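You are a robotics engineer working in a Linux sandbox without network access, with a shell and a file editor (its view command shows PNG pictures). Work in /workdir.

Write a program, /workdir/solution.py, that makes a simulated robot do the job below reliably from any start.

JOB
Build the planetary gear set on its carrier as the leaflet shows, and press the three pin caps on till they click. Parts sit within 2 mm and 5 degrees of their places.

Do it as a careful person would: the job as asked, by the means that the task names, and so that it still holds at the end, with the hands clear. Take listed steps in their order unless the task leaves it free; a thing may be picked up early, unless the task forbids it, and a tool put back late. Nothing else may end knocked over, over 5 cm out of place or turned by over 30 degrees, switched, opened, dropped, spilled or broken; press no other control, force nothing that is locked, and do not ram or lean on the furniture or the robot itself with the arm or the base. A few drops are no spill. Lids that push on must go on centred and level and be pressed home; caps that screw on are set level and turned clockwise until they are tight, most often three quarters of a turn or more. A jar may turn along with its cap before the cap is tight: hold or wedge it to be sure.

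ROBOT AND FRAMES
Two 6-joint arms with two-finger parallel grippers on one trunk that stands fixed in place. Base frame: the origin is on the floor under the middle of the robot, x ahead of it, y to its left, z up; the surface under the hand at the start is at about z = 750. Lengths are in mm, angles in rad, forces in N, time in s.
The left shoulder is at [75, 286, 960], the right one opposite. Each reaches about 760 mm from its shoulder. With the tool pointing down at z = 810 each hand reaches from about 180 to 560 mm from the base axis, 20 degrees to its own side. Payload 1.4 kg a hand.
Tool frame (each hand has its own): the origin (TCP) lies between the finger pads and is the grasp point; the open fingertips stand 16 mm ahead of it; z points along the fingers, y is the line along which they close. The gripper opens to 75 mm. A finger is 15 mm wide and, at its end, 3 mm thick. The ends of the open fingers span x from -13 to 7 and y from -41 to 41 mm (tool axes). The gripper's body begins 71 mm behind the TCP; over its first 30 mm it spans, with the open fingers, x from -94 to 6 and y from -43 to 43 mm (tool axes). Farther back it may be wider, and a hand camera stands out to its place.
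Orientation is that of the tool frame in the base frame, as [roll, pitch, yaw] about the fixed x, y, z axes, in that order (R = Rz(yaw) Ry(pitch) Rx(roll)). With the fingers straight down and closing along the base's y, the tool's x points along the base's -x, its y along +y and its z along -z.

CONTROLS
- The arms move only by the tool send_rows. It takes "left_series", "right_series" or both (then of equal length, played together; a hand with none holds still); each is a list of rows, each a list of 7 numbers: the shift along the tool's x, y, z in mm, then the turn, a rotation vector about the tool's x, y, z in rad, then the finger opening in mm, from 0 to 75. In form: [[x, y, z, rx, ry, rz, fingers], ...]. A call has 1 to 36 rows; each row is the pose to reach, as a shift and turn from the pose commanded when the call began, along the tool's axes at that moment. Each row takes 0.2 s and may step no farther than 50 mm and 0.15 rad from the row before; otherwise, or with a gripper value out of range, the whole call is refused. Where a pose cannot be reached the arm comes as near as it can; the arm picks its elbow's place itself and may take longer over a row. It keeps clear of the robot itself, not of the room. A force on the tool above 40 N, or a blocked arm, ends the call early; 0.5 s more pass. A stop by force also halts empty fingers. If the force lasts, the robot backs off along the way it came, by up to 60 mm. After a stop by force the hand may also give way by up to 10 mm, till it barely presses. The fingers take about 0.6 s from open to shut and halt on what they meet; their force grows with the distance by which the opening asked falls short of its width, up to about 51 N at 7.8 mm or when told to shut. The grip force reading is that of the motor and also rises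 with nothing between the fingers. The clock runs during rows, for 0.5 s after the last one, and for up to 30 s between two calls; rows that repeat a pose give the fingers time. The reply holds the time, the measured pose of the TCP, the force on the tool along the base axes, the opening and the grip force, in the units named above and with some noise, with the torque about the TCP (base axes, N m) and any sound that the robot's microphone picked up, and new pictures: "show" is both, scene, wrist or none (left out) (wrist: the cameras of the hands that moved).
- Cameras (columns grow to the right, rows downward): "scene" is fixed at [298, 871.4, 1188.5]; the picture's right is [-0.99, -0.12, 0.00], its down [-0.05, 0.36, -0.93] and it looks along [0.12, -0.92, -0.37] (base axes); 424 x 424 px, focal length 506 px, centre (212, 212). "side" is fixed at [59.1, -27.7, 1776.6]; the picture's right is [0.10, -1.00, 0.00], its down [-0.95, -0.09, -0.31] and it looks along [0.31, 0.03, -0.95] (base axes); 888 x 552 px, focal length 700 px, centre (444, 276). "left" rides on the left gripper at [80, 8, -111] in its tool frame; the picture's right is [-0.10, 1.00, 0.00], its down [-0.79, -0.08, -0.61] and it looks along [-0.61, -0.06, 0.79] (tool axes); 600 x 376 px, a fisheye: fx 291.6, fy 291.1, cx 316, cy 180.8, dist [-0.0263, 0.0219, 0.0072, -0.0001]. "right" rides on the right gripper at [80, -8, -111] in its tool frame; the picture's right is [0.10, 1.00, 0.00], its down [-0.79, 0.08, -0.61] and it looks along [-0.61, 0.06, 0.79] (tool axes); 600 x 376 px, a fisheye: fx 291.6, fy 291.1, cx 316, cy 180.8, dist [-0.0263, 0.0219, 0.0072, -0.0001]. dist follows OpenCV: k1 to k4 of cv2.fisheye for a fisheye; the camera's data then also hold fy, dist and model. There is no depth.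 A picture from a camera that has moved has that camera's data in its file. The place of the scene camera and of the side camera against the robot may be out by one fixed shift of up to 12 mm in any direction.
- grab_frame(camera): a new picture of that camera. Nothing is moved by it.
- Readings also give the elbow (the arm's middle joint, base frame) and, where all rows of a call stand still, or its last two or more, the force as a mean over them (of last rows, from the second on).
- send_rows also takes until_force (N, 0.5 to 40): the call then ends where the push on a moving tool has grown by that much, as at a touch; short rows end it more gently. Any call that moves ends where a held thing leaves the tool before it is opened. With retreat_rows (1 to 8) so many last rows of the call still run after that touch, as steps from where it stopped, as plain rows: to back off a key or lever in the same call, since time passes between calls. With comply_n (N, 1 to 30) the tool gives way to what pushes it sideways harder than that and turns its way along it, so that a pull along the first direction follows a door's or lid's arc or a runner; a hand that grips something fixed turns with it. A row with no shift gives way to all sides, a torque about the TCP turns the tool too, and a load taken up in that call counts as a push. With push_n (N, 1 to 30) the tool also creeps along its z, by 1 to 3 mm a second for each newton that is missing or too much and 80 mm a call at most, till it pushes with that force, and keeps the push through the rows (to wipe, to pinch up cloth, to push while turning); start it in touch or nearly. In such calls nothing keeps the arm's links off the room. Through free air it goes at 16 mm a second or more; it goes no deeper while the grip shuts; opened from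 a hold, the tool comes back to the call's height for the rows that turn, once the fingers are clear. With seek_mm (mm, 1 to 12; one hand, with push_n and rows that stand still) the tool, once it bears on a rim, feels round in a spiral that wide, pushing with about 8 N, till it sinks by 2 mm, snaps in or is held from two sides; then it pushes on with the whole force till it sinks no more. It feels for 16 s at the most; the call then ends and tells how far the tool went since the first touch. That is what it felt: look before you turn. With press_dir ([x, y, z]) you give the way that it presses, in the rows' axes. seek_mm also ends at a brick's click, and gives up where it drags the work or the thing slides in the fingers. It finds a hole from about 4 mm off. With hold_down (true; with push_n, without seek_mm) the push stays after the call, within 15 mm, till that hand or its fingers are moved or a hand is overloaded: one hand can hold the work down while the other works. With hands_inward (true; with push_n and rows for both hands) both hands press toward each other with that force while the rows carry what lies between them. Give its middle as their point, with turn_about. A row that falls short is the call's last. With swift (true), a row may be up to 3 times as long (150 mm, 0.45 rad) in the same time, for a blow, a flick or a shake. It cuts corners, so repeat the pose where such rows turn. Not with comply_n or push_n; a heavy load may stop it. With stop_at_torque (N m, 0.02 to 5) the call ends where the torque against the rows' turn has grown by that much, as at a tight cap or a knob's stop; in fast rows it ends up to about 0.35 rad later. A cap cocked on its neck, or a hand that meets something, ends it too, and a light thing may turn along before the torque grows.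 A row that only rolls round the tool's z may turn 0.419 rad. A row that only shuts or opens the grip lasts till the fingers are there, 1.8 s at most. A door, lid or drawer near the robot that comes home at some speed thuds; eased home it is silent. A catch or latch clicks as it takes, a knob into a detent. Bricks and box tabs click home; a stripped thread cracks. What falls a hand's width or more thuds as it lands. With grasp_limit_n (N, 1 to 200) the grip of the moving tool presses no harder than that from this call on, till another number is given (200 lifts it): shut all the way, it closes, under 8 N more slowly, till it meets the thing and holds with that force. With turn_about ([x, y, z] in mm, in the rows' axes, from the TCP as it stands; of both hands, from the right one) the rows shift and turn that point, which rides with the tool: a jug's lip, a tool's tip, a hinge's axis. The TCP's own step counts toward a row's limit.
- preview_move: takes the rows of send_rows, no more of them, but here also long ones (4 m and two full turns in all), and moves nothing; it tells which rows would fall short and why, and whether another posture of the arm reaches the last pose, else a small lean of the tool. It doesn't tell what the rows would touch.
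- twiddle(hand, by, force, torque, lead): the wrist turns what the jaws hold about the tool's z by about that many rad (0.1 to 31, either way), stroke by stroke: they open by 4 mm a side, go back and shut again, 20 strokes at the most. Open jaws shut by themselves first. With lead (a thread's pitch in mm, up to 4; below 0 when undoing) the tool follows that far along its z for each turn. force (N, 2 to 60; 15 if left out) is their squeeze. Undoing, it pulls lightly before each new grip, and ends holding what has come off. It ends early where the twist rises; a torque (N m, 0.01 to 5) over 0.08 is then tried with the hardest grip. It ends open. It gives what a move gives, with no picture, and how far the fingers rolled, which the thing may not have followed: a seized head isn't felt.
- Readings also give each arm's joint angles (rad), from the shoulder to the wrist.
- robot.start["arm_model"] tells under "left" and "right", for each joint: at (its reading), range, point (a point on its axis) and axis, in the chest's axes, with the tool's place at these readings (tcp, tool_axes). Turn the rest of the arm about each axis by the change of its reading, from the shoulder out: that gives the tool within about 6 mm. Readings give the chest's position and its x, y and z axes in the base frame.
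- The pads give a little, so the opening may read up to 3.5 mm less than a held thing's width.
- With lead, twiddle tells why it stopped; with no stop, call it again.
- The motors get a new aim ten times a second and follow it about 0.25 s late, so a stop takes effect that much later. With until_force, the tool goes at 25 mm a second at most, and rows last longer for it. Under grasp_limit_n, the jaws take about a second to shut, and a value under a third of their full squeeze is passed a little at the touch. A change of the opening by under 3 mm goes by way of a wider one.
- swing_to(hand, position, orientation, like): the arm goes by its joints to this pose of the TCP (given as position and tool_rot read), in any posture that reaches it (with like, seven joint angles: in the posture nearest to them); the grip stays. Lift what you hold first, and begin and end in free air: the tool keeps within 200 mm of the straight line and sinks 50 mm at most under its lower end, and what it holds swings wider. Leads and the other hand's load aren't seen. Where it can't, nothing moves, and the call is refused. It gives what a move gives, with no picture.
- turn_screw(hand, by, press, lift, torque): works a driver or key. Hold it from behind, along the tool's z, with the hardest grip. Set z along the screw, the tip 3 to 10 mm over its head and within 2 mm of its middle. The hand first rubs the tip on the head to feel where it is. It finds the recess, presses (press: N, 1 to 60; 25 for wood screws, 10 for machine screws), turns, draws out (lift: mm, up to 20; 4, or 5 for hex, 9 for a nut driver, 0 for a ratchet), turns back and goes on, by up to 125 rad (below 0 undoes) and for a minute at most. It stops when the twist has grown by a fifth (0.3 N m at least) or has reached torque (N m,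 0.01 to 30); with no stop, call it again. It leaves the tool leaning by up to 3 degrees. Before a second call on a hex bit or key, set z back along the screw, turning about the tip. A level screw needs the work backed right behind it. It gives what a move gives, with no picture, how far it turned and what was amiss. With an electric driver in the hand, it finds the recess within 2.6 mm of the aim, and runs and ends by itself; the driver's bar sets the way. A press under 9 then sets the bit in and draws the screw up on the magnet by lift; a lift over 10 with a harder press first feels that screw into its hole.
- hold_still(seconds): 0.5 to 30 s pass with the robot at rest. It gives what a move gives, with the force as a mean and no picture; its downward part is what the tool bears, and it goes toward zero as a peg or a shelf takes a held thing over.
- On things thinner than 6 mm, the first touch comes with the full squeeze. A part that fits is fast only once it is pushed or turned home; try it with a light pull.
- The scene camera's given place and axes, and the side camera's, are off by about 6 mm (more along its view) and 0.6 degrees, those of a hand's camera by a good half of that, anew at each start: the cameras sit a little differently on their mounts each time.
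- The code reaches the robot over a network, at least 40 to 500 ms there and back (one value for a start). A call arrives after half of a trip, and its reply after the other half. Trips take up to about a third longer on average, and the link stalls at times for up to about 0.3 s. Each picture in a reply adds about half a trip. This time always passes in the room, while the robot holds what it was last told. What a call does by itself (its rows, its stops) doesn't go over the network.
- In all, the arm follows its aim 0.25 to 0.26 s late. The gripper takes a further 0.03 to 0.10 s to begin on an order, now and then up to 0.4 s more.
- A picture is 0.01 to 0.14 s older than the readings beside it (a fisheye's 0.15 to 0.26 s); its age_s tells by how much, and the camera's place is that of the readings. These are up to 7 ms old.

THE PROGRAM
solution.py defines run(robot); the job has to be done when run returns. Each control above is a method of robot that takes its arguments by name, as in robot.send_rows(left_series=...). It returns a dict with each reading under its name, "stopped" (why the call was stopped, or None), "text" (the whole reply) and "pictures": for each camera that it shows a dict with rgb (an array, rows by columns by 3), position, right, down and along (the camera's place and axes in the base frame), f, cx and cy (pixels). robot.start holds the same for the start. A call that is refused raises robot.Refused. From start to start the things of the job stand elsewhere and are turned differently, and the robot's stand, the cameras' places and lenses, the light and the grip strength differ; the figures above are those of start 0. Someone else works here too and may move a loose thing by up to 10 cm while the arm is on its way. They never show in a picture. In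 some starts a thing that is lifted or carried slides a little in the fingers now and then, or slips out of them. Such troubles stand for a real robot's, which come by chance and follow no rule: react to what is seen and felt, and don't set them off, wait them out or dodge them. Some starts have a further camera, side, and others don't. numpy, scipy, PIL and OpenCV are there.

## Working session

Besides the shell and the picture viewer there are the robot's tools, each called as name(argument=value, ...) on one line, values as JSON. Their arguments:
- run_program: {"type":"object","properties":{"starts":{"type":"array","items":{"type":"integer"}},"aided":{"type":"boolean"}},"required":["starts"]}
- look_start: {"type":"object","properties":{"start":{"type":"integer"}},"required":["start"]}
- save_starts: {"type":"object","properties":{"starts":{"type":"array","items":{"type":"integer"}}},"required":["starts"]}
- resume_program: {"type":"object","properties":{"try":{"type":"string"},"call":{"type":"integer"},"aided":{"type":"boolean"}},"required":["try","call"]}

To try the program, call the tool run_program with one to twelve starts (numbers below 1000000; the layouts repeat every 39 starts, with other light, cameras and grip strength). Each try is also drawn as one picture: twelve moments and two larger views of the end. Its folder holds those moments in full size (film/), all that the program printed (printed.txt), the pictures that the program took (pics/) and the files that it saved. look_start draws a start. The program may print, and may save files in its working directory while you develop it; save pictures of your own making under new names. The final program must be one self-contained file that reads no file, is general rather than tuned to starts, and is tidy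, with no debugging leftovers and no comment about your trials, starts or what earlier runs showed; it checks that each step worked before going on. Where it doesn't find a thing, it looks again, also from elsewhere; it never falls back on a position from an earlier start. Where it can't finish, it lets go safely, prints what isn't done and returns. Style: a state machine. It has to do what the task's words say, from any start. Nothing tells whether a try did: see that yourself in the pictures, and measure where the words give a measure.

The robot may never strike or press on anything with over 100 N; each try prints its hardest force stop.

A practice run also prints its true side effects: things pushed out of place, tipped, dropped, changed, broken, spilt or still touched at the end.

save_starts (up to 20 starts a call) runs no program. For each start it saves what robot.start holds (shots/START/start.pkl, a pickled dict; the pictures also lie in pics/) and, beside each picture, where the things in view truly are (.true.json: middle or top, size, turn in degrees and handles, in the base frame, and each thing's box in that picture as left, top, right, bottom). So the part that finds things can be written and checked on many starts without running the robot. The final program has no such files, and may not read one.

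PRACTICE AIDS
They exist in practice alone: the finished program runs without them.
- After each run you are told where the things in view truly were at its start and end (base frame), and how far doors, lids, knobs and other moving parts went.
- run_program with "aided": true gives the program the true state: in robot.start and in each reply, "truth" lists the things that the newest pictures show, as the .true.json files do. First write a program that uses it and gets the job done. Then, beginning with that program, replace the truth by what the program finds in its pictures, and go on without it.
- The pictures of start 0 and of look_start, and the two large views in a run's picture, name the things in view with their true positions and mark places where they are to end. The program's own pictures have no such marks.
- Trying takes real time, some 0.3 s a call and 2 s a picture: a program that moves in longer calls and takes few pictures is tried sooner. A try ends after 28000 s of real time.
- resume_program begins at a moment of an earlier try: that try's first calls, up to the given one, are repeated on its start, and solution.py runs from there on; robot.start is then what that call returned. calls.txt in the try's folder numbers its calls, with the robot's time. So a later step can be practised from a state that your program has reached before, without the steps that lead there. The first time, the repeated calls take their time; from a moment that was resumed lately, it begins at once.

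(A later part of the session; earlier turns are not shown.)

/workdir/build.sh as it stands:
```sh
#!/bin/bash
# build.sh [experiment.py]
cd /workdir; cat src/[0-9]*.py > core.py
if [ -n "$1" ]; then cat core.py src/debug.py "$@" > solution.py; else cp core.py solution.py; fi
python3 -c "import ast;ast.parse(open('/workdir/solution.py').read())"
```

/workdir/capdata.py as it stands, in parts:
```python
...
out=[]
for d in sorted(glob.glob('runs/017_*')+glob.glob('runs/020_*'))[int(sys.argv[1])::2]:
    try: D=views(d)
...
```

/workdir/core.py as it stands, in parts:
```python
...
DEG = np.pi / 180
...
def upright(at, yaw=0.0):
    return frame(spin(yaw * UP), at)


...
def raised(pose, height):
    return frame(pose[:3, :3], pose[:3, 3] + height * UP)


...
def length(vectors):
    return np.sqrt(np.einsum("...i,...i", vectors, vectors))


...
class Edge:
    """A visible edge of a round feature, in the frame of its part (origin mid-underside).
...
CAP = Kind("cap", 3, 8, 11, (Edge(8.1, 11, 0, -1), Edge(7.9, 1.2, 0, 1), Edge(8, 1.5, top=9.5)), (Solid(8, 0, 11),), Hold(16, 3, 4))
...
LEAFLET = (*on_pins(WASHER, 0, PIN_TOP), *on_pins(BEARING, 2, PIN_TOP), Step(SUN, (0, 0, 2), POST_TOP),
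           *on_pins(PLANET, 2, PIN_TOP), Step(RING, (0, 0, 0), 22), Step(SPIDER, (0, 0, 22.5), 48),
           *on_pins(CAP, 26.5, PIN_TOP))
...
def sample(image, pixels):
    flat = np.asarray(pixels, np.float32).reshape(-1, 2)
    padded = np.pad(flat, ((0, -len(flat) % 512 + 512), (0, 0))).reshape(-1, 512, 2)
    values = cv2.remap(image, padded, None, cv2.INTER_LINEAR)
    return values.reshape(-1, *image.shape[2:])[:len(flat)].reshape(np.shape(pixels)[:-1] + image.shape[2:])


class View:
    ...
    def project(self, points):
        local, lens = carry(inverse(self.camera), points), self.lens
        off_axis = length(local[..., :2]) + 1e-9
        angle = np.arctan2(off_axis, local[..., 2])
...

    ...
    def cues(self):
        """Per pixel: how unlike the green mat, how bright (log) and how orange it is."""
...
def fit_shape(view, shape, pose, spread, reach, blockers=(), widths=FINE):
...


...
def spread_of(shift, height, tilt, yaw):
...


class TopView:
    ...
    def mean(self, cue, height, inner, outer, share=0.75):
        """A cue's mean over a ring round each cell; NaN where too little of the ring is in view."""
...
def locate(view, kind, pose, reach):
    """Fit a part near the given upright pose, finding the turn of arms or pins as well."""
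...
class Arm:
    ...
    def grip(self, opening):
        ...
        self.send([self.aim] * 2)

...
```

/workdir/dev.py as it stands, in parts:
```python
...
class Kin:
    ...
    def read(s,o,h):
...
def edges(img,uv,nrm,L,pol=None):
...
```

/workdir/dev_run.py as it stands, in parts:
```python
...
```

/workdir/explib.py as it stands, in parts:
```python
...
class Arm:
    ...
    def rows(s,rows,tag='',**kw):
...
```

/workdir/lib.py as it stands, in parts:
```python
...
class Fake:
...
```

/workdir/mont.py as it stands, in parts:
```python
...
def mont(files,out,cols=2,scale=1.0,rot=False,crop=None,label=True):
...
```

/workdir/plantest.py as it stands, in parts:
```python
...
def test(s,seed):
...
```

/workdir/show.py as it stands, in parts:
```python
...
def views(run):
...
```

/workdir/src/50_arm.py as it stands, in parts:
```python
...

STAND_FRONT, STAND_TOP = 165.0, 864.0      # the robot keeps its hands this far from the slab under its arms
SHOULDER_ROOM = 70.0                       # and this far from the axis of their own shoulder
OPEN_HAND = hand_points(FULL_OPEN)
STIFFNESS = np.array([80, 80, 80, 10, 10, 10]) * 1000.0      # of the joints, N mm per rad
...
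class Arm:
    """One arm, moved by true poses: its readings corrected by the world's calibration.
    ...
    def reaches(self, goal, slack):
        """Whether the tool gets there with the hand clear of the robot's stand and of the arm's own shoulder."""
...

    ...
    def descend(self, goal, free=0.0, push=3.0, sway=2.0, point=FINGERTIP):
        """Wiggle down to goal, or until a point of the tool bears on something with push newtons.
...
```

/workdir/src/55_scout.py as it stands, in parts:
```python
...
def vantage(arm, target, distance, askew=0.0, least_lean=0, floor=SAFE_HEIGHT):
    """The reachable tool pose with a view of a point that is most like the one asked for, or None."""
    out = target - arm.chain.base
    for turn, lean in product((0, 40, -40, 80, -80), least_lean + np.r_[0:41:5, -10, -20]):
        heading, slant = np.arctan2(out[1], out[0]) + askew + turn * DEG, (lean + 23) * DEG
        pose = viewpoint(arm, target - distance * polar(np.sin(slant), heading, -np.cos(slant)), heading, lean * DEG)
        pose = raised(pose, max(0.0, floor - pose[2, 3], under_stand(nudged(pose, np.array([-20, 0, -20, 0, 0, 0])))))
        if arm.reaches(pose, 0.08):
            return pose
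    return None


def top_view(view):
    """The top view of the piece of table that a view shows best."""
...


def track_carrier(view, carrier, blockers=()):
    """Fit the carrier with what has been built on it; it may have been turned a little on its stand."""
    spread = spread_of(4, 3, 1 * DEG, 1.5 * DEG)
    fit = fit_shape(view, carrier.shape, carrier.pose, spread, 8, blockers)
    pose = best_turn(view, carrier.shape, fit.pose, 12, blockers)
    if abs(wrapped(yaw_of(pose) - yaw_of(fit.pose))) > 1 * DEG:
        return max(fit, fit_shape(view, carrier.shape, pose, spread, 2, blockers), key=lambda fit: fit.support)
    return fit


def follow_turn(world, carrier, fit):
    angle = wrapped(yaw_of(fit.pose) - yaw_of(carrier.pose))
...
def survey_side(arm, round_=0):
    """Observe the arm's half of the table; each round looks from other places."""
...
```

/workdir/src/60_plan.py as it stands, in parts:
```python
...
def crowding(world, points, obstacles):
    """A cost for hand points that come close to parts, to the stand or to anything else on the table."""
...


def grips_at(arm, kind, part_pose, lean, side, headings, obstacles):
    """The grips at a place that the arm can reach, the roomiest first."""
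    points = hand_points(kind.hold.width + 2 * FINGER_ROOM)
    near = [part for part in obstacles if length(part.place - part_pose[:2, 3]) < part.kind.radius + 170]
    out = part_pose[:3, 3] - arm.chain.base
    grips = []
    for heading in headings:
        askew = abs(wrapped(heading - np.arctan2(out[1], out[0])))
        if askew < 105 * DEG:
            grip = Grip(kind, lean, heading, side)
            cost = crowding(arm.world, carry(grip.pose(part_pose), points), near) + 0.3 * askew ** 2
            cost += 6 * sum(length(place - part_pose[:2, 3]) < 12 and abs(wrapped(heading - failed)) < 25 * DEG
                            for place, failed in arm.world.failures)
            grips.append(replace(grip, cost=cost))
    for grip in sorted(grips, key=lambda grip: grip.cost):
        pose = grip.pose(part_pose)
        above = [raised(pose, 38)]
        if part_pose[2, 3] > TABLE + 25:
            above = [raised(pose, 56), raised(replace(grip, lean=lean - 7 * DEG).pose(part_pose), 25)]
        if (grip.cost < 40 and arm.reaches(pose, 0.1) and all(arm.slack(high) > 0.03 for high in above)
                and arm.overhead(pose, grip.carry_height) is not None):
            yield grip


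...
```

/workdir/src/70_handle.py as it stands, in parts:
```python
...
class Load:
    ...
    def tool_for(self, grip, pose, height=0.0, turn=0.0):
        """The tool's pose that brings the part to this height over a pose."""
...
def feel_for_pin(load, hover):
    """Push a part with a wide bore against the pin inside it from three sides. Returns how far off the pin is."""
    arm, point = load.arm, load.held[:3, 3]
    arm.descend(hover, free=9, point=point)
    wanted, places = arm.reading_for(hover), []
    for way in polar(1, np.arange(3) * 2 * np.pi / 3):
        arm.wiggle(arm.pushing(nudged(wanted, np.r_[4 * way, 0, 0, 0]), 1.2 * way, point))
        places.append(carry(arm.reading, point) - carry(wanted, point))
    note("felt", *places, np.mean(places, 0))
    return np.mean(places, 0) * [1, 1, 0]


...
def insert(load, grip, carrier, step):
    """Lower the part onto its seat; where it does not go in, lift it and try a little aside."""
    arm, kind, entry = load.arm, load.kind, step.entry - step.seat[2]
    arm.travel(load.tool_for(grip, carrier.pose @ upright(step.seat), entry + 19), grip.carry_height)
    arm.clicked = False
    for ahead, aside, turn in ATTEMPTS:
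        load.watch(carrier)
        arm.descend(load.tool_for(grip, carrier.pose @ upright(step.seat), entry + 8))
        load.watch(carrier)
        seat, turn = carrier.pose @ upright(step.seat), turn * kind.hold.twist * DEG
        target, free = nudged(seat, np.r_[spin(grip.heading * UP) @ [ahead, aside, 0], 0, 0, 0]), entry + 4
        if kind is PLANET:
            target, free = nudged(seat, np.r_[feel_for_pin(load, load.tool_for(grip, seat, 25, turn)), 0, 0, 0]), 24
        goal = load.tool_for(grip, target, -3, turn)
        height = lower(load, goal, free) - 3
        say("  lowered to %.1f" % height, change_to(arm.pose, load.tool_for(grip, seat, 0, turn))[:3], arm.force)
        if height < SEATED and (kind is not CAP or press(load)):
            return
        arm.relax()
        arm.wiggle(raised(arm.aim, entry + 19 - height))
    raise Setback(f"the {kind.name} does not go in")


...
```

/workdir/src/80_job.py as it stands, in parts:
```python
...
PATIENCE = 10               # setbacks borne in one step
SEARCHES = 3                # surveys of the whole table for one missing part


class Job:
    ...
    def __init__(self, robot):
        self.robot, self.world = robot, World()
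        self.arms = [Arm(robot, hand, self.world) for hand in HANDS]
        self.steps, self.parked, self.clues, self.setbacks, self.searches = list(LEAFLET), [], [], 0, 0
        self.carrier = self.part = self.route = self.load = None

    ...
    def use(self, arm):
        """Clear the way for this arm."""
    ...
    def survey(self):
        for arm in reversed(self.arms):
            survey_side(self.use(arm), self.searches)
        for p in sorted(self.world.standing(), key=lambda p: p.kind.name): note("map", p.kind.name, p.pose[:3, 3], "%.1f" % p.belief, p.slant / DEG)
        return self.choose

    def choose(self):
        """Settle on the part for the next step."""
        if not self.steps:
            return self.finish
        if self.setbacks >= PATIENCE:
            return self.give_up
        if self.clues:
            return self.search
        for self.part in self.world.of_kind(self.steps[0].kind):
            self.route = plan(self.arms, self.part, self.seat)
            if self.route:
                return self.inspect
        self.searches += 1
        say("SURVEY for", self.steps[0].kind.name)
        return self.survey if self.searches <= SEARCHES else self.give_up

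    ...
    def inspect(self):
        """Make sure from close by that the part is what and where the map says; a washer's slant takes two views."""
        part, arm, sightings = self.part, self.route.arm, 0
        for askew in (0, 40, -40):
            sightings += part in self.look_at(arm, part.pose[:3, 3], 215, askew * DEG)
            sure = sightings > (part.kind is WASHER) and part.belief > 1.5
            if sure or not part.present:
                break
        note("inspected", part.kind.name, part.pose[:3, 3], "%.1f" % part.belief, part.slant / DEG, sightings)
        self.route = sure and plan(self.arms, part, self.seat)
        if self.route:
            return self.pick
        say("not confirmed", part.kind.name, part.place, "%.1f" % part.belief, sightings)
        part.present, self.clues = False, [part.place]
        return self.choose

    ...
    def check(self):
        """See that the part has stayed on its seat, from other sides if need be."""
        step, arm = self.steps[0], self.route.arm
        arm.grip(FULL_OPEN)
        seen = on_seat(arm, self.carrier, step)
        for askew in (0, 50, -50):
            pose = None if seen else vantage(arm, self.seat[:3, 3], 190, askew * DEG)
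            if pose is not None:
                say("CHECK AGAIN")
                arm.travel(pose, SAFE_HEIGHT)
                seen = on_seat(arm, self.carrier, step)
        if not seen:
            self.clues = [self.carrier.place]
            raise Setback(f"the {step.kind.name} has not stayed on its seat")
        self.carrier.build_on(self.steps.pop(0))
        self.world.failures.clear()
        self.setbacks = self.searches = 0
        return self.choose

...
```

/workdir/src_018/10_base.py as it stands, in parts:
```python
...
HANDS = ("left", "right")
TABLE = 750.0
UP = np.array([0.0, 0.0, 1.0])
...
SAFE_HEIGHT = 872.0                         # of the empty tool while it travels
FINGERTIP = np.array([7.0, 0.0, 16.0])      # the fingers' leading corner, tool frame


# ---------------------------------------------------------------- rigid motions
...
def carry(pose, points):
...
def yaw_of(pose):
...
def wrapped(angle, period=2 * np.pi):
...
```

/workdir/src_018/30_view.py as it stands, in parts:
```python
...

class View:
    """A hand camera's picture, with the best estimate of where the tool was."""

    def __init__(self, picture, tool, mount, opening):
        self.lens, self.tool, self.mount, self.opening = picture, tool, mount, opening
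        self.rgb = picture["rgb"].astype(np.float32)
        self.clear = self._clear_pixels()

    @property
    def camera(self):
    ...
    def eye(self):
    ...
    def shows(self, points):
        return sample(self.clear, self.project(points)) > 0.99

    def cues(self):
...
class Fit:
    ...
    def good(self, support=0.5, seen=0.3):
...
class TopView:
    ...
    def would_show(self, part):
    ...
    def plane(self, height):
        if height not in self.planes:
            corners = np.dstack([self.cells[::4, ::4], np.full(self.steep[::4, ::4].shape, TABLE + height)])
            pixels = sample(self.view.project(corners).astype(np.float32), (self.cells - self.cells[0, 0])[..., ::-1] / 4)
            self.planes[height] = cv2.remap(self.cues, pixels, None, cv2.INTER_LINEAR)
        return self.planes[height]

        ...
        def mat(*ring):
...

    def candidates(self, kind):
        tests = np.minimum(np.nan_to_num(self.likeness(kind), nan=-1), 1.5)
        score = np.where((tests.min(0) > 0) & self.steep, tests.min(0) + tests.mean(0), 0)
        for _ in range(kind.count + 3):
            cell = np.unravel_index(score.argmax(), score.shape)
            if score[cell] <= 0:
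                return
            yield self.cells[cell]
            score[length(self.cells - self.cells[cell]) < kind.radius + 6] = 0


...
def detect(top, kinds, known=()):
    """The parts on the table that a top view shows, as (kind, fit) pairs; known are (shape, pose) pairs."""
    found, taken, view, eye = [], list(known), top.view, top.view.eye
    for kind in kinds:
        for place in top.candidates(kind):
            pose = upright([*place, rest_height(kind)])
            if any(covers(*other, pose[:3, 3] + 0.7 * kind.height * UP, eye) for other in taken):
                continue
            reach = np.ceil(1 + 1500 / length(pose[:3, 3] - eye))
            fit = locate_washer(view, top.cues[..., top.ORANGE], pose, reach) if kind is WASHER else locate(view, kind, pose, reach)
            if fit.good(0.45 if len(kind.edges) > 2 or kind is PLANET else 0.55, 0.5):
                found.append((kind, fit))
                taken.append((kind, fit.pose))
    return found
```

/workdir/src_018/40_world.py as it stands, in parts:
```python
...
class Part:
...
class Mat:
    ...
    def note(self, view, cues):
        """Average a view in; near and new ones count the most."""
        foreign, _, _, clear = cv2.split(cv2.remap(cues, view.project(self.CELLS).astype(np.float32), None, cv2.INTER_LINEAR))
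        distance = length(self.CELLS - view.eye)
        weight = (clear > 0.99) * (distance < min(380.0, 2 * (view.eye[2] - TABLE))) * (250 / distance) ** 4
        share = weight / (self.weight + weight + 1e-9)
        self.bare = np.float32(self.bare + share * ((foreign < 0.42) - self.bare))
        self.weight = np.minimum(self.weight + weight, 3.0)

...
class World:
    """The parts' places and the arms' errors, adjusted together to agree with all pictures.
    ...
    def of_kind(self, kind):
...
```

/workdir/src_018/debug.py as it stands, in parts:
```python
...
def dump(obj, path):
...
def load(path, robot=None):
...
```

```bash
cd /workdir && cat > capan.py <<'EOF'
import pickle,numpy as np,cv2
from mont import mont
np.set_printoptions(precision=2,suppress=True,linewidth=170)
R=sum((pickle.load(open('capdata%d.pkl'%i,'rb')) for i in (0,1)),[])
for r in R:
    r['label']='cap' if r['near']=='cap' and r['off']<20 else 'part' if r['off']<30 or (r['near'] in('ring','spider') and r['off']<70) else 'other'
    r['covered']=any(k!='cap' and np.hypot(*(p-r['place']))<25 for k,p in r['items'])
    s=r['prof'];offs=np.arange(-8,9)/2
    w=s*np.exp(-.5*(offs/1.5)**2);pk=1+np.argmax(w[:,1:-1],1);i=np.arange(len(s));b,m,a=(s[i,pk+k] for k in(-1,0,1))
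    miss=offs[pk]+np.clip((a-b)/(4*(2*m-a-b)+1e-6),-.5,.5)
    for th in(.2,.14,.1,.06): r[th]=np.mean((m>=np.maximum(a,b))&(m>th)&(abs(miss)<.8))
    r['wide']=np.mean((m>=np.maximum(a,b))&(m>.1)&(abs(miss)<1.1))
    r['min']=r['tests'].min()
R=[r for r in R if not r['covered'] and r['seen']>.5]
if __name__=='__main__':
  for lo,hi in((0,260),(260,330),(330,900)):
    print('dist',lo,hi)
    for key in(.2,.14,.1,.06,'wide','min'):
        print(key,*['%s n=%d %s'%(l,len(v),np.percentile(v,[2,10,25,50,75,90,98])) for l in('cap','part','other') for v in [[r[key] for r in R if r['label']==l and lo<=r['dist']<hi] or [0]]])
  def sheet(L,f):
    ims=[]
    for r in L[:96]:
        im=cv2.resize(np.uint8(255*(r['crop'][...,::-1]/255)**.65),None,fx=2.5,fy=2.5,interpolation=cv2.INTER_CUBIC)
        cv2.putText(im,'%.2f %.2f %.1f'%(r[.2],r[.1],r['min']),(1,10),0,.38,(0,255,255));cv2.putText(im,'%s %d'%(r['run'].split('start')[1],r['dist']),(1,115),0,.38,(0,255,255));ims.append(im)
    mont(ims,f,cols=12)
  sheet(sorted([r for r in R if r['label']=='cap'],key=lambda r:r[.2])[:36]+sorted([r for r in R if r['label']!='cap'],key=lambda r:-r[.1])[:60],'v/a.png')
EOF
python3 capan.py
```

```text
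dist 0 260
0.2 cap n=44 [0.29 0.51 0.66 0.78 0.82 0.89 0.9 ] part n=94 [0.16 0.19 0.25 0.34 0.39 0.44 0.52] other n=113 [0.08 0.11 0.16 0.21 0.28 0.34 0.39]
0.14 cap n=44 [0.29 0.53 0.68 0.78 0.82 0.89 0.93] part n=94 [0.16 0.21 0.27 0.34 0.39 0.45 0.54] other n=113 [0.08 0.12 0.16 0.23 0.32 0.37 0.44]
0.1 cap n=44 [0.29 0.53 0.68 0.78 0.82 0.89 0.93] part n=94 [0.18 0.24 0.32 0.37 0.42 0.47 0.56] other n=113 [0.08 0.13 0.18 0.24 0.32 0.39 0.48]
0.06 cap n=44 [0.35 0.53 0.68 0.78 0.82 0.89 0.93] part n=94 [0.19 0.26 0.32 0.37 0.42 0.5  0.59] other n=113 [0.09 0.16 0.21 0.27 0.34 0.44 0.54]
wide cap n=44 [0.29 0.53 0.71 0.82 0.84 0.89 0.93] part n=94 [0.18 0.24 0.32 0.37 0.42 0.47 0.61] other n=113 [0.09 0.13 0.18 0.26 0.32 0.44 0.48]
min cap n=44 [0.66 0.86 0.98 1.1  1.16 1.17 1.17] part n=94 [0.08 0.26 0.39 0.47 0.52 0.58 0.67] other n=113 [0.01 0.12 0.26 0.45 0.51 0.55 0.65]
dist 260 330
0.2 cap n=167 [0.34 0.5  0.67 0.76 0.82 0.89 0.94] part n=264 [0.13 0.21 0.29 0.34 0.42 0.5  0.76] other n=250 [0.05 0.13 0.16 0.24 0.34 0.45 0.61]
0.14 cap n=167 [0.37 0.53 0.7  0.76 0.84 0.89 0.95] part n=264 [0.18 0.24 0.29 0.37 0.45 0.53 0.76] other n=250 [0.08 0.13 0.18 0.26 0.37 0.46 0.63]
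0.1 cap n=167 [0.39 0.53 0.71 0.79 0.84 0.89 0.95] part n=264 [0.18 0.24 0.32 0.39 0.47 0.55 0.76] other n=250 [0.11 0.16 0.21 0.29 0.39 0.47 0.66]
0.06 cap n=167 [0.41 0.55 0.71 0.79 0.84 0.89 0.95] part n=264 [0.19 0.26 0.34 0.39 0.47 0.57 0.76] other n=250 [0.17 0.21 0.26 0.34 0.42 0.5  0.66]
wide cap n=167 [0.39 0.53 0.71 0.79 0.84 0.91 0.95] part n=264 [0.18 0.24 0.32 0.39 0.47 0.58 0.78] other n=250 [0.11 0.16 0.24 0.32 0.42 0.5  0.66]
min cap n=167 [0.3  0.69 0.87 0.99 1.09 1.15 1.16] part n=264 [0.04 0.17 0.29 0.4  0.49 0.56 0.82] other n=250 [0.   0.04 0.19 0.33 0.48 0.6  0.72]
dist 330 900
0.2 cap n=93 [0.49 0.66 0.71 0.76 0.84 0.89 0.95] part n=150 [0.18 0.24 0.29 0.37 0.45 0.5  0.55] other n=244 [0.11 0.16 0.21 0.26 0.37 0.47 0.55]
0.14 cap n=93 [0.51 0.68 0.71 0.79 0.87 0.89 0.95] part n=150 [0.22 0.26 0.32 0.39 0.45 0.53 0.59] other n=244 [0.13 0.18 0.21 0.29 0.38 0.5  0.61]
0.1 cap n=93 [0.56 0.68 0.74 0.79 0.87 0.89 0.95] part n=150 [0.23 0.26 0.34 0.42 0.47 0.53 0.61] other n=244 [0.16 0.21 0.26 0.34 0.42 0.53 0.61]
0.06 cap n=93 [0.57 0.68 0.74 0.79 0.87 0.89 0.95] part n=150 [0.24 0.29 0.34 0.42 0.5  0.53 0.61] other n=244 [0.16 0.21 0.29 0.37 0.45 0.54 0.64]
wide cap n=93 [0.57 0.69 0.74 0.79 0.87 0.89 0.95] part n=150 [0.24 0.29 0.34 0.42 0.5  0.55 0.61] other n=244 [0.16 0.21 0.26 0.34 0.45 0.55 0.64]
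min cap n=93 [0.27 0.49 0.7  0.91 1.02 1.11 1.14] part n=150 [0.03 0.14 0.23 0.31 0.4  0.49 0.64] other n=244 [0.   0.01 0.06 0.25 0.5  0.61 0.76]
```

View /workdir/v/a.png

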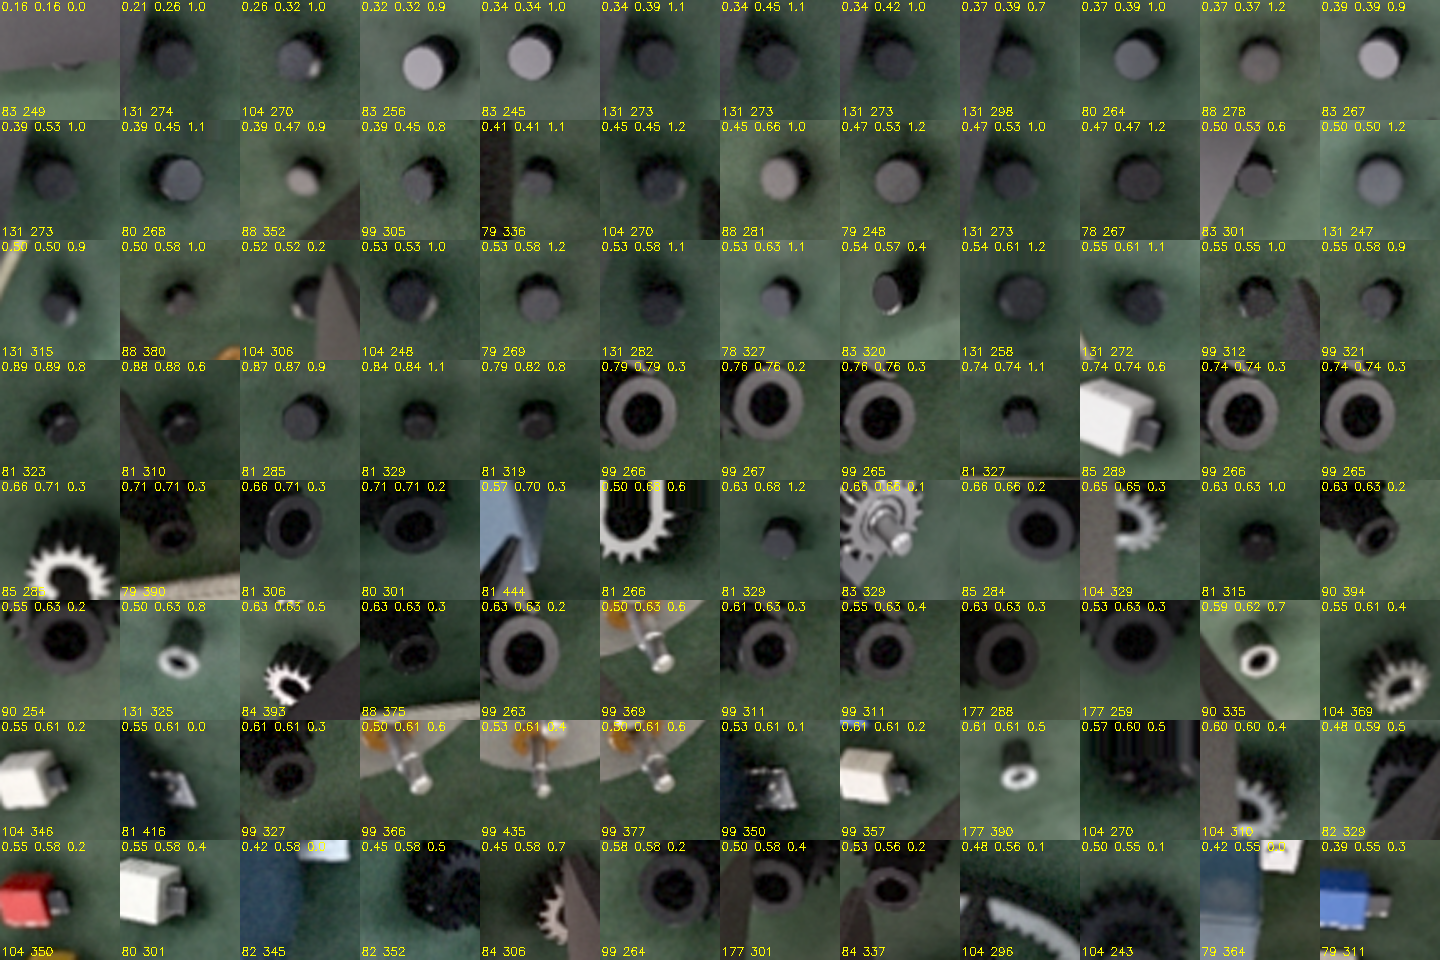

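```bash
cd /workdir && cat > capmodel.py <<'EOF'
from show import *
from capan import R
import collections
A=CAP
B=replace(CAP,edges=(Edge(8.1,11,0,-1),Edge(7.7,11,-1,1))+CAP.edges[1:])
C=replace(CAP,edges=(Edge(7.9,11),)+CAP.edges[1:])
res=collections.defaultdict(list)
for d in sorted(glob.glob('runs/016_*')+glob.glob('runs/017_*')+glob.glob('runs/020_*')):
    try: D=views(d)
    except Exception as e: continue
    byn={v['n']:v for v in D['VIEWS'] if v['tag']=='observe'}
    for r in R:
        if r['run']==d and (r['label']=='cap' or r[.2]>.4) and r['dist']<340:
            view=byn[r['n']]['view']; pose=upright([*r['place'],750]); reach=np.ceil(1+1500/r['dist'])
            r['alt']=[locate(view,k,pose,reach).support for k in (A,B,C)]
            res['obs '+r['label']].append(r['alt'])
    for v in D['VIEWS']:
        if v['tag'].endswith(' cap') and v['file']:
            pose=[i[1] for i in v['items'] if i[0].name=='cap'][0]; view=v['view']
            sp,reach={'pre':(spread_of(4,.5,.5*DEG,3*DEG),10),'gauge':(spread_of(2,.2,.7*DEG,2*DEG),8),'held':(spread_of(.3,2,.7*DEG,DEG),2),'after':(spread_of(.3,1.5,.5*DEG,DEG),2)}[v['tag'].split()[0]]
            f=[fit_shape(view,k,pose,sp,reach) for k in (A,B,C)]
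            res[v['tag']].append([x.support for x in f]+[length(x.pose[:3,3]-f[0].pose[:3,3]) for x in f[1:]])
for k,v in res.items(): print(k,len(v)); print(np.percentile(v,[0,5,25,50,75,95,100],axis=0).T)
pickle.dump(R,open('capR.pkl','wb'))
EOF
OMP_NUM_THREADS=1 timeout 550 python3 capmodel.py
```

```text
Traceback (most recent call last):
  File "/workdir/capmodel.py", line 20, in <module>
    sp,reach={'pre':(spread_of(4,.5,.5*DEG,3*DEG),10),'gauge':(spread_of(2,.2,.7*DEG,2*DEG),8),'held':(spread_of(.3,2,.7*DEG,DEG),2),'after':(spread_of(.3,1.5,.5*DEG,DEG),2)}[v['tag'].split()[0]]
             ~~~~~~~~~~~~~~~~~~~~~~~~~~~~~~~~~~~~~~~~~~~~~~~~~~~~~~~~~~~~~~~~~~~~~~~~~~~~~~~~~~~~~~~~~~~~~~~~~~~~~~~~~~~~~~~~~~~~~~~~~~~~~~~~~~~~~~~~~~~~~~~~~~~~~~~~~~~~~~~~~^^^^^^^^^^^^^^^^^^^^^
KeyError: 'inspect'
```

```bash
cd /workdir && sed -i "s/if v\['tag'\].endswith(' cap') and v\['file'\]:/if v['tag'] in ('pre cap','gauge cap','held cap','after cap') and v['file']:/" capmodel.py && OMP_NUM_THREADS=1 timeout 550 python3 capmodel.py
```

```text
obs cap 223
[[0.16 0.37 0.66 0.76 0.82 0.92 0.95]
 [0.13 0.4  0.56 0.65 0.73 0.81 0.87]
 [0.15 0.4  0.56 0.65 0.75 0.84 0.95]]
obs other 43
[[0.29 0.35 0.42 0.45 0.5  0.73 0.79]
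 [0.17 0.21 0.3  0.34 0.38 0.52 0.58]
 [0.15 0.27 0.31 0.35 0.41 0.52 0.58]]
obs part 100
[[0.31 0.36 0.42 0.45 0.53 0.79 0.91]
 [0.15 0.21 0.31 0.36 0.43 0.67 0.84]
 [0.15 0.23 0.33 0.39 0.45 0.62 0.85]]
pre cap 25
[[0.5  0.61 0.66 0.71 0.76 0.84 0.87]
 [0.37 0.44 0.58 0.65 0.71 0.75 0.79]
 [0.38 0.48 0.58 0.67 0.71 0.82 0.85]
 [0.03 0.03 0.06 0.08 0.12 0.25 0.47]
 [0.08 0.09 0.12 0.15 0.18 0.21 0.26]]
held cap 71
[[0.44 0.51 0.7  0.81 0.88 0.95 1.  ]
 [0.23 0.47 0.59 0.73 0.8  0.91 1.  ]
 [0.36 0.47 0.64 0.74 0.83 0.96 1.  ]
 [0.   0.01 0.02 0.03 0.08 0.14 0.63]
 [0.01 0.04 0.1  0.14 0.21 0.3  0.46]]
after cap 24
[[0.39 0.43 0.58 0.68 0.79 0.87 0.87]
 [0.33 0.37 0.5  0.58 0.66 0.72 0.79]
 [0.38 0.42 0.47 0.62 0.66 0.78 0.82]
 [0.   0.01 0.03 0.05 0.08 0.22 0.43]
 [0.02 0.09 0.15 0.18 0.25 0.36 0.48]]
gauge cap 5
[[0.67 0.69 0.76 0.76 0.81 0.92 0.95]
 [0.3  0.37 0.61 0.72 0.75 0.92 0.96]
 [0.43 0.47 0.61 0.64 0.75 0.8  0.81]
 [0.02 0.03 0.04 0.06 0.1  0.88 1.08]
 [0.04 0.05 0.07 0.08 0.17 0.21 0.22]]
```

```bash
cd /workdir && python3 - <<'EOF'
from capan import *
R=[r for r in R if r['dist']<340 and not (r['label']!='cap' and '81' in r['run'])]
for a,b,c in((1,0,0),(.5,.5,0),(.5,.5,-.05),(.4,.6,-.1),(.5,.6,-.13),(.6,.6,-.2),(.5,.7,-.2)):
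    o=[]
    for l in('cap','part','other'):
        s=np.array([a*r[.2]+b*min(1,r['min'])+c for r in R if r['label']==l]);w=np.minimum(1,(s-.42)/.22)*(s>=.45)
        o.append('%s acc %.3f w %.3f w>.6 %.3f'%(l,np.mean(s>=.45),w.mean(),np.mean(w>.6)))
    print(a,b,c,*o,sep=' | ')
EOF
```

```text
1 | 0 | 0 | cap acc 0.919 w 0.872 w>.6 0.861 | part acc 0.136 w 0.068 w>.6 0.045 | other acc 0.056 w 0.027 w>.6 0.018
0.5 | 0.5 | 0 | cap acc 0.991 w 0.972 w>.6 0.973 | part acc 0.153 w 0.056 w>.6 0.025 | other acc 0.078 w 0.028 w>.6 0.008
0.5 | 0.5 | -0.05 | cap acc 0.982 w 0.957 w>.6 0.960 | part acc 0.054 w 0.020 w>.6 0.006 | other acc 0.030 w 0.011 w>.6 0.003
0.4 | 0.6 | -0.1 | cap acc 0.969 w 0.942 w>.6 0.942 | part acc 0.031 w 0.011 w>.6 0.006 | other acc 0.020 w 0.007 w>.6 0.000
0.5 | 0.6 | -0.13 | cap acc 0.978 w 0.955 w>.6 0.946 | part acc 0.037 w 0.014 w>.6 0.006 | other acc 0.023 w 0.008 w>.6 0.003
0.6 | 0.6 | -0.2 | cap acc 0.973 w 0.948 w>.6 0.942 | part acc 0.031 w 0.010 w>.6 0.006 | other acc 0.010 w 0.004 w>.6 0.003
0.5 | 0.7 | -0.2 | cap acc 0.973 w 0.953 w>.6 0.951 | part acc 0.034 w 0.013 w>.6 0.006 | other acc 0.023 w 0.009 w>.6 0.005
```

```bash
cd /workdir && cat > slab.py <<'EOF'
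from show import *
for run in ('runs/020_start131','runs/020_start177','runs/017_start83','runs/017_start80'):
    D=views(run); rows=[]
    for v in D['VIEWS'][:150]:
        if v['tag']=='observe' and v['file']:
            view=v['view']; e=view.eye
            if e[0]>160 or abs(e[1])>330: continue
            cu=view.cues()
            for dy in (-60,-20,20,60):
                xs=np.arange(120,300.); P=np.c_[xs,np.full(len(xs),e[1]+dy),np.full(len(xs),750.)]
                s=sample(cu,view.project(P))
                if (s[:,3]<.99).any() or s[:10,0].mean()<.7: continue
                m=np.convolve(s[:,0]<.5,np.ones(5),'same')>=4
                if m.any(): rows.append((e[0],e[2],xs[m.argmax()]-1))
    r=np.array(rows)
    if len(r)<4: print(run,len(r)); continue
    for Z in (800,820,835,850):
        X=r[:,0]+(r[:,2]-r[:,0])*(r[:,1]-Z)/(r[:,1]-750)
        print(run,len(r),Z,np.percentile(X,[10,50,90]), r[:,0].min(), r[:,0].max())
EOF
timeout 300 python3 slab.py
```

```text
runs/020_start131 32 800 [168.51 170.24 194.14] 88.57815386560004 155.35784224608378
runs/020_start131 32 820 [166.62 167.88 184.19] 88.57815386560004 155.35784224608378
runs/020_start131 32 835 [164.94 166.29 176.73] 88.57815386560004 155.35784224608378
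runs/020_start131 32 850 [163.16 165.1  169.28] 88.57815386560004 155.35784224608378
runs/020_start177 0
runs/017_start83 0
runs/017_start80 2
```

```bash
cd /workdir && python3 - <<'EOF'
import glob,re,collections,numpy as np
S=collections.defaultdict(list)
for f in sorted(glob.glob('runs/017_*/notes.txt')+glob.glob('runs/020_*/notes.txt')):
    kind='';out=[]
    for l in open(f):
        if '* STEP' in l: kind=l.split()[4]
        m=re.match(r'(\d+) carrier \[(.*?)\] \[(.*?)\] (\S+) (\S+)',l)
        if m:
            y=float(m[3].split()[2]); S[kind].append((y,float(m[4])))
            if abs(y)>1.5: out.append('%s:%s %.1f(%s)'%(m[1],kind[:2],y,m[4]))
        if 'turned' in l: out.append('T'+l.split()[-1])
    print(f.split('/')[1],*out)
for k,v in S.items():
    v=np.array(v);print(k,len(v),np.percentile(abs(v[:,0]),[50,75,90,97]).round(2),np.percentile(v[:,1],[0,10,50,90]).round(2))
EOF
```

```text
017_start104
017_start78
017_start79
017_start80
017_start81
017_start82
017_start83 1327:ca 1.6(0.42)
017_start84
017_start85
017_start88
017_start90
017_start99
020_start131
020_start177 510:sp -6.0(0.34) 522:sp 6.2(0.36) 526:sp -7.6(0.33) 536:sp 6.2(0.32) 541:sp 8.8(0.36) 550:sp -10.9(0.34) 554:sp 4.3(0.36)
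washer 171 [0.12 0.21 0.34 0.43] [0.49 0.64 0.7  0.76]
bearing 76 [0.12 0.22 0.33 0.38] [0.49 0.58 0.64 0.7 ]
sun 24 [0.14 0.19 0.26 0.46] [0.48 0.52 0.59 0.65]
planet 180 [0.16 0.27 0.42 0.55] [0.38 0.47 0.6  0.71]
ring 29 [0.16 0.27 0.34 0.53] [0.38 0.4  0.5  0.56]
spider 97 [0.14 0.26 0.59 6.35] [0.3  0.36 0.46 0.53]
cap 50 [0.28 0.42 1.06 1.33] [0.41 0.44 0.52 0.62]
```

```bash
cd /workdir && python3 - <<'EOF'
def sub(p,*pairs):
    s=open(p).read()
    for a,b in pairs:
        assert s.count(a)==1,(p,a,s.count(a))
        s=s.replace(a,b)
    open(p,'w').write(s)
sub('src/10_base.py',("FINGERTIP = np.array([7.0, 0.0, 16.0])      # the fingers' leading corner, tool frame\n",
"FINGERTIP = np.array([7.0, 0.0, 16.0])      # the fingers' leading corner, tool frame\nSTAND_FRONT, STAND_TOP = 165.0, 864.0       # the slab that the arms stand on, with a margin\n"))
sub('src/50_arm.py',("STAND_FRONT, STAND_TOP = 165.0, 864.0      # the robot keeps its hands this far from the slab under its arms\nSHOULDER_ROOM = 70.0                       # and this far from the axis of their own shoulder\n",
"SHOULDER_ROOM = 70.0        # the robot keeps a hand this far from the axis of its own shoulder\n"))
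sub('src/30_view.py',
('''class View:
''','''def past_stand(points, eye):
    """Which points eye sees past the front edge of the robot's stand."""
    share = np.minimum(1, (STAND_TOP - points[..., 2]) / (eye[2] - points[..., 2]))
    return points[..., 0] + share * (eye[0] - points[..., 0]) > STAND_FRONT


class View:
'''),
("        return sample(self.clear, self.project(points)) > 0.99\n","        return (sample(self.clear, self.project(points)) > 0.99) & past_stand(points, self.eye)\n"),
('''            corners = np.dstack([self.cells[::4, ::4], np.full(self.steep[::4, ::4].shape, TABLE + height)])
            pixels = sample(self.view.project(corners).astype(np.float32), (self.cells - self.cells[0, 0])[..., ::-1] / 4)
            self.planes[height] = cv2.remap(self.cues, pixels, None, cv2.INTER_LINEAR)
''','''            points = np.dstack([self.cells, np.full(self.steep.shape, TABLE + height)])
            coarse = self.view.project(points[::4, ::4]).astype(np.float32)
            cues = cv2.remap(self.cues, sample(coarse, (self.cells - self.cells[0, 0])[..., ::-1] / 4), None, cv2.INTER_LINEAR)
            self.planes[height] = cues * past_stand(points, self.view.eye)[..., None]
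'''),
('''    def candidates(self, kind):
''','''    def candidates(self, kind):
        """The likeliest places of a kind, each with the margin of its weakest test."""
'''),
("            yield self.cells[cell]\n","            yield self.cells[cell], tests.min(0)[cell]\n"),
("        for place in top.candidates(kind):\n","        for place, margin in top.candidates(kind):\n"),
('''            if fit.good(0.45 if len''','''            if kind is CAP:     # dark and in its own shadow, it shows better as a blot than by its edges
                fit.support = (fit.support + min(margin, 1)) / 2 - 0.05
            if fit.good(0.45 if len'''))
sub('src/40_world.py',("        weight = (clear > 0.99) * (distance < min(380.0, 2 * (view.eye[2] - TABLE))) * (250 / distance) ** 4\n",
"        shown = (clear > 0.99) & past_stand(self.CELLS, view.eye) & (distance < min(380.0, 2 * (view.eye[2] - TABLE)))\n        weight = shown * (250 / distance) ** 4\n"))
sub('src/55_scout.py',
("        if arm.reaches(pose, 0.08):\n","        if past_stand(target - [18, 0, 0], carry(pose, arm.given_mount[:3, 3])) and arm.reaches(pose, 0.08):\n"),
('''    if abs(wrapped(yaw_of(pose) - yaw_of(fit.pose))) > 1 * DEG:
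        return max(fit, fit_shape(view, carrier.shape, pose, spread, 2, blockers), key=lambda fit: fit.support)
    return fit
''','''    if abs(wrapped(yaw_of(pose) - yaw_of(fit.pose))) > 1 * DEG:
        turned = fit_shape(view, carrier.shape, pose, spread, 2, blockers)
        if turned.support > max(0.4, fit.support + 0.1):
            return turned
    return fit
'''))
sub('src/70_handle.py',
("    arm.descend(hover, free=9, point=point)\n","    arm.descend(hover, free=11, point=point)\n"),
("1.2 * way, point))","1.2 * way - UP, point))"),
("load.tool_for(grip, seat, 25, turn)), 0, 0, 0]), 24","load.tool_for(grip, seat, 23, turn)), 0, 0, 0]), np.inf"))
sub('src/80_job.py',
("SEARCHES = 3                # surveys of the whole table for one missing part\n","MISSES = 6                  # parts of the map that may fail to show before the table is surveyed anew\nSURVEYS = 3                 # such surveys for one step\n"),
("        self.steps, self.parked, self.clues, self.setbacks, self.searches = list(LEAFLET), [], [], 0, 0\n",
 "        self.steps, self.parked, self.clues = list(LEAFLET), [], []\n        self.setbacks = self.misses = self.surveys = 0\n"),
("survey_side(self.use(arm), self.searches)","survey_side(self.use(arm), self.surveys)"),
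("        for self.part in self.world.of_kind(self.steps[0].kind):\n","        for self.part in self.world.of_kind(self.steps[0].kind) if self.misses < MISSES else ():\n"),
("        self.searches += 1\n","        self.misses, self.surveys = 0, self.surveys + 1\n"),
("self.searches <= SEARCHES","self.surveys <= SURVEYS"),
("        part.present, self.clues = False, [part.place]\n","        part.present, self.clues, self.misses = False, [part.place], self.misses + 1\n"),
("self.setbacks = self.searches = 0","self.setbacks = self.misses = self.surveys = 0"))
EOF
cat > t2.py <<'EOF'
from show import *
D=views('runs/020_start131')
for v in D['VIEWS']:
    if v['tag']=='observe' and 600<=v['n']<=640:
        view=v['view']; top=top_view(view)
        print(v['n'],view.eye,top.would_show(Part(CAP,upright([183,-25.5,750]))),[(k.name,f.pose[:2,3],round(f.support,2)) for k,f in detect(top,[CAP])], top.plane(10).dtype)
W=D['world'];W.mat.note(view,top.cues)
for h in HANDS:
    W2=World();a=Arm(Fake(dict(D['start'])),h,W2);W2.errors=W.errors
    for ask in(0,40,-40):
        p=vantage(a,np.array([183,-25.5,750]),215,ask*DEG);print(h,ask,None if p is None else carry(p,a.given_mount[:3,3]))
EOF
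timeout 300 python3 t2.py
```

```text
601 [ 154.23   53.06 1010.43] False [('cap', array([186.52, -27.77]), 0.62)] float32
603 [ 110.73   15.43 1007.79] False [] float32
605 [ 142.56   83.74 1024.  ] False [('cap', array([182.61, -25.14]), 0.68)] float32
607 [  90.45   18.36 1009.83] False [] float32
609 [ 225.91   67.51 1008.49] True [('cap', array([182.82, -25.71]), np.float32(0.62))] float32
611 [ 155.32   53.32 1010.42] False [('cap', array([186.48, -28.52]), 0.67)] float32
613 [ 142.9    82.82 1022.95] False [('cap', array([184.14, -24.93]), 0.75)] float32
615 [  90.34   18.34 1010.61] False [] float32
617 [ 225.83   66.78 1008.83] True [('cap', array([182.64, -26.21]), np.float32(0.66))] float32
619 [ 153.21   53.89 1009.3 ] False [('cap', array([186.5 , -28.92]), 0.7)] float32
621 [ 111.75   13.94 1009.55] False [] float32
623 [ 213.24   52.21 1009.38] True [('cap', array([182.62, -25.43]), 0.7)] float32
625 [ 142.92   81.93 1023.76] False [('cap', array([185.84, -29.9 ]), 0.56)] float32
627 [  92.21   17.34 1010.37] False [] float32
629 [ 227.43   66.21 1009.31] True [('cap', array([183.  , -25.79]), np.float32(0.64))] float32
631 [ 153.44   53.33 1009.8 ] False [('cap', array([185.53, -25.13]), 0.59)] float32
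633 [ 142.74   81.49 1023.84] False [('cap', array([183.59, -25.09]), 0.76)] float32
635 [  90.01   17.89 1011.19] False [] float32
637 [ 225.78   66.54 1009.01] True [('cap', array([182.84, -24.34]), np.float32(0.47))] float32
640 [361.97  29.39 990.1 ] False [] float32
left 0 [ 165.9    19.74 1024.37]
left 40 [ 171.94  -27.59 1003.95]
left -40 [ 210.76   53.79 1011.09]
right 0 [ 205.96 -106.31 1009.62]
right 40 [ 205.96 -106.31 1009.62]
right -40 [ 172.87  -30.41 1029.83]
```

```bash
cd /workdir && cat > sub.py <<'EOF'
def sub(p,*pairs):
    s=open(p).read()
    for a,b in pairs:
        assert s.count(a)==1,(p,a,s.count(a))
        s=s.replace(a,b)
    open(p,'w').write(s)
EOF
python3 - <<'EOF'
from sub import sub
sub('src/60_plan.py',('''            cost = crowding(arm.world, carry(grip.pose(part_pose), points), near) + 0.3 * askew ** 2
''','''            pose = grip.pose(part_pose)
            cost = crowding(arm.world, carry(pose, points), near) + 0.3 * askew ** 2
            cost += 12 * (not past_stand(part_pose[:3, 3] - [8, 0, 0], carry(raised(pose, 25), arm.given_mount[:3, 3])))
'''))
EOF
cat plantest.py | head -50; (OMP_NUM_THREADS=1 timeout 560 python3 plantest.py 0 > p0.txt 2>&1 & sleep 2; OMP_NUM_THREADS=1 timeout 560 python3 plantest.py 1 > p1.txt 2>&1; wait); cut -c1-220 p0.txt p1.txt
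```

```text
from lib import *
import collections
def test(s,seed):
    st=pickle.load(open(f'shots/{s}/start.pkl','rb'));W=World();rng=np.random.default_rng(seed)
    for h in HANDS: W.errors[h]=rng.normal(size=18)*W.ERROR_SPREAD*.8
    arms=[Arm(Fake(st),h,W) for h in HANDS];W.mat.bare=np.ones_like(W.mat.bare);car=None
    T=truth(s)
    for k,c,yaw,tilt in T:
        p=Part(k,upright([*c[:2],rest_height(k)],(yaw+120)*DEG if k is CARRIER else yaw*DEG),4);W.parts.append(p)
        if k is CARRIER: car=p
    if car is None:
        car=Part(CARRIER,upright([*CARS.get(s,(495,65)),780],30*DEG),4);W.parts.append(car)
        for p in W.parts[:-1]:
            if length(p.place-car.place)<90: return 'unknown carrier'
    out=[]
    for step in LEAFLET:
        seat=car.pose@upright(step.seat)
        for n in range(3):
            c=[(p,r) for p in W.of_kind(step.kind)[:1] for r in [plan(arms,p,seat)]]
            if not c: out.append('none');break
            p,r=c[0]
            if not r: out.append('%s!NOPLAN(%d,%d)'%(step.kind.name[:2],*p.place));p.present=False;break
            p.present=False;k=p.kind;arm=r.arm
            ld=Load(arm,k,r.pick,inverse(r.pick.pose(p.pose))@p.pose)
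            poses=[raised(r.pick.pose(p.pose),k.height-k.hold.tips+17),raised(r.pick.pose(p.pose),-6)]
            poses+=[ld.tool_for(r.put,r.goal,h,t*k.hold.twist*DEG) for h in ((step.entry-step.seat[2]+21,-3) if r.final else (18,-6)) for t in (-1,0,1)]
            bad=[i for i,q in enumerate(poses) if arm.slack(q)<0 or arm.overhead(q,r.pick.carry_height) is None]
            out.append('%s%s%.0f%s%s'%(k.name[:2],arm.hand[0].upper(),r.pick.lean/DEG,'' if r.final else 'v','!%s'%bad if bad else ''))
            if r.final: break
            W.parts.append(Part(k,r.goal,5,handed=True))
        car.build_on(step)
    return ' '.join(out)
CARS={}
for s in range(int(sys.argv[1]),39,2): print(s,test(s,s),flush=True)
/workdir/core.py:729: RuntimeWarning: overflow encountered in multiply
  self.room, self.depth = (self.CELL * cv2.distanceTransform(mask, cv2.DIST_L2, 3) for mask in (known, 1 - known))
0 waL0 waR0 waR0 beR20 beL-10 beL0 suL0 plR20 plR0 plL0 riL0 spL0 caR20 caL10 caR10
2 waL0 waL0 waR0 beR20 beR20 beR0 suL0 plL0 plR0 plL10 riL0 spL0 caL0 caR10 caR10
4 waL0 waR0 waL10 beL0 beR20 beL0 suL0 plR30 plR20![2] plR30 riL0 spL0 caL20 caL10 caR20
6 waR20 waR0 waR0 beL0 beR20 beR0 suL10 plR20 plL0 plR10 riL0 spL0 caR30 caL10 caR10
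8 waL30 waL30 waR30 beL20 beR30 beR30 suL0 plL20 plL30 plL10 riL10 spL0 caL30 caL20 caR30
10 unknown carrier
12 waL20 waR0 waR0 beR30 beR20 beR20 suL20 plR30 plL10 plR20 riL10 spL20 caR50 caR30 caR20
14 waL0 waL20 waR0 beL0 beR20 beL0 suL0 plR30 plL20 plR20 riL0 spL0 caL0 caL10 caR-10
16 waR30 waL0 waR0 beL0 beR20 beR0 suL0 plL0 plL0 plR20 riL0 spL0 caR30 caL20 caL10
18 waL0 waL20 waL0 beL0 beL0 beL0 suL0 plL-10 plL30 plR20 riL0 spL0 caL0 caL10 caL10
20 waL0 waL20 waL20 beL20 beL0 beR30 suL10 plL0 plL40 plR30 riL0 spL0 caL0 caL20 caR30
22 unknown carrier
24 waL0 waL0 waL0 beL0 beL20 beL30 suL0 plL10 plL0 plL0 riL0 spL0 caL0 caL10 caL20
26 waL0 waL0 waR-20 beL30 beL0 beL20 suL0 plL20 plL0 plL20 riL0 spL0 caL0 caL10 caR50
28 waL0 waL30 waR30 beL30 beR30 beR30 suL0 plR40 plL30 plL20 riL10 spL0 caR40 caR40 caR30
30 waL10 waL20 waR30 beL50 beL10 beL0 suL10 plR40 plR40![2] plL10 riL10 spL0 caL20 caL30 caR30
32 waL30 waL10 waR30 beL50 beL50 beR30 suL0 plL20 plL10 plR30 riL10 spL0 caR40 caL10 caR30
34 waL0 waL0 waR30 beR50 beL20 beR40 suL0 plL0 plL20 plL20 riL0 spL0 caL40 caL40 caL10
36 waL0 waR30 waL20 beL0 beL10 beL10 suL10 plR40 plL40 plR30 riL10 spL0 caL20 caL10 caR30
38 waL50 waR30 waR30 beL0 beR30 beL20 suL0 plL10 plL30 plR30 riL10 spL0 caL30 caR40 caL20
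/workdir/core.py:729: RuntimeWarning: overflow encountered in multiply
  self.room, self.depth = (self.CELL * cv2.distanceTransform(mask, cv2.DIST_L2, 3) for mask in (known, 1 - known))
1 waL0 waL0 waL0 beL20 beL0 beR40 suL30 plL30 plL20 plL0 riL0 spL0 caL10 caL10 caL10
3 waL0 waL10 waR30 beL0 beL10 beL30 suL10 plL10 plR40![2] plL20 riL10 spL0 caL20 caL40 caL20
5 waL0 waL20 waL-10 beL30 beL0 beR30 suL0 plL30 plL20 plL20 riL0 spL10 caL0 caL10 caR30
7 waL0 waL0 waL20 beL0 beL10 beL10 suL0 plL0 plL10 plL30 riL0 spL0 caL10 caL10 caL0
9 waL0 waL20 waR30 beL50 beL20 beR30 suL10 plL30 plL10 plR30 riL0 spL0 caL20 caL30 caL20
11 waR10 waR0 waR0 beL0 beR20 beR20 suL0 plL10 plR0 plR0 riL0 spL0 caL10 caL10 caR10
13 waR10 waR0 waR0 beR20 beR20 beR0 suR10 plR20 plR0 plL20 riL0 spL0 caR20 caR10 caR20
15 unknown carrier
17 waR20 waR0 waR0 beR20 beR20 beR0 suL10 plR30 plL10 plR10 riL0 spL0 caL10 caR10 caR10
19 waL-10 waR0 waL0 beR20 beR20 beR0 suL0 plR10 plR0 plR0 riL0 spL0 caR20 caR10 caL10
21 waR20 waR0 waR0 beR20 beR20 beR0 suL0 plR20 plL0 plR20 riL0 spL0 caR20 caR10 caR10
23 waL0 waR0 waR0 beR20 beR20 beR0 suL10 plR20 plR10 plR10 riL0 spL10 caR20 caR10 caR10
25 waL20 waL0 waR0 beL0 beL30 beR0 suL0 plR30 plR20![2] plR30 riL0 spL0 caR30 caL10 caL10
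27 waL20 waL10 waR0 beR30 beR20 beR30 suL20 plR30 plR20 plR20 riL10 spL20 caL40 caR40 caR20
29 waR0 waR-10 waR0 beR20 beR20 beR0 suL0 plR-10 plR0 plR0 riL0 spL-20 caR10 caR10 caR10
31 unknown carrier
33 unknown carrier
35 waR30 waR20 waR0 beR30 beL50 beR0 suL20 plR30 plR20 plR0 riL10 spL20 caR40 caL20 caR20
37 waL0 waL10 waL0 beL10 beR20 beR10 suL0 plL-10 plL0 plR20 riL0 spL0 caL0 caL30 caL10
```

```bash
cd /workdir && ./build.sh dev_run.py && python3 -c "import solution" && rm -rf runs/01[0-5]_* runs/00* && cp -r src src_021
```

```text
(no output)
```

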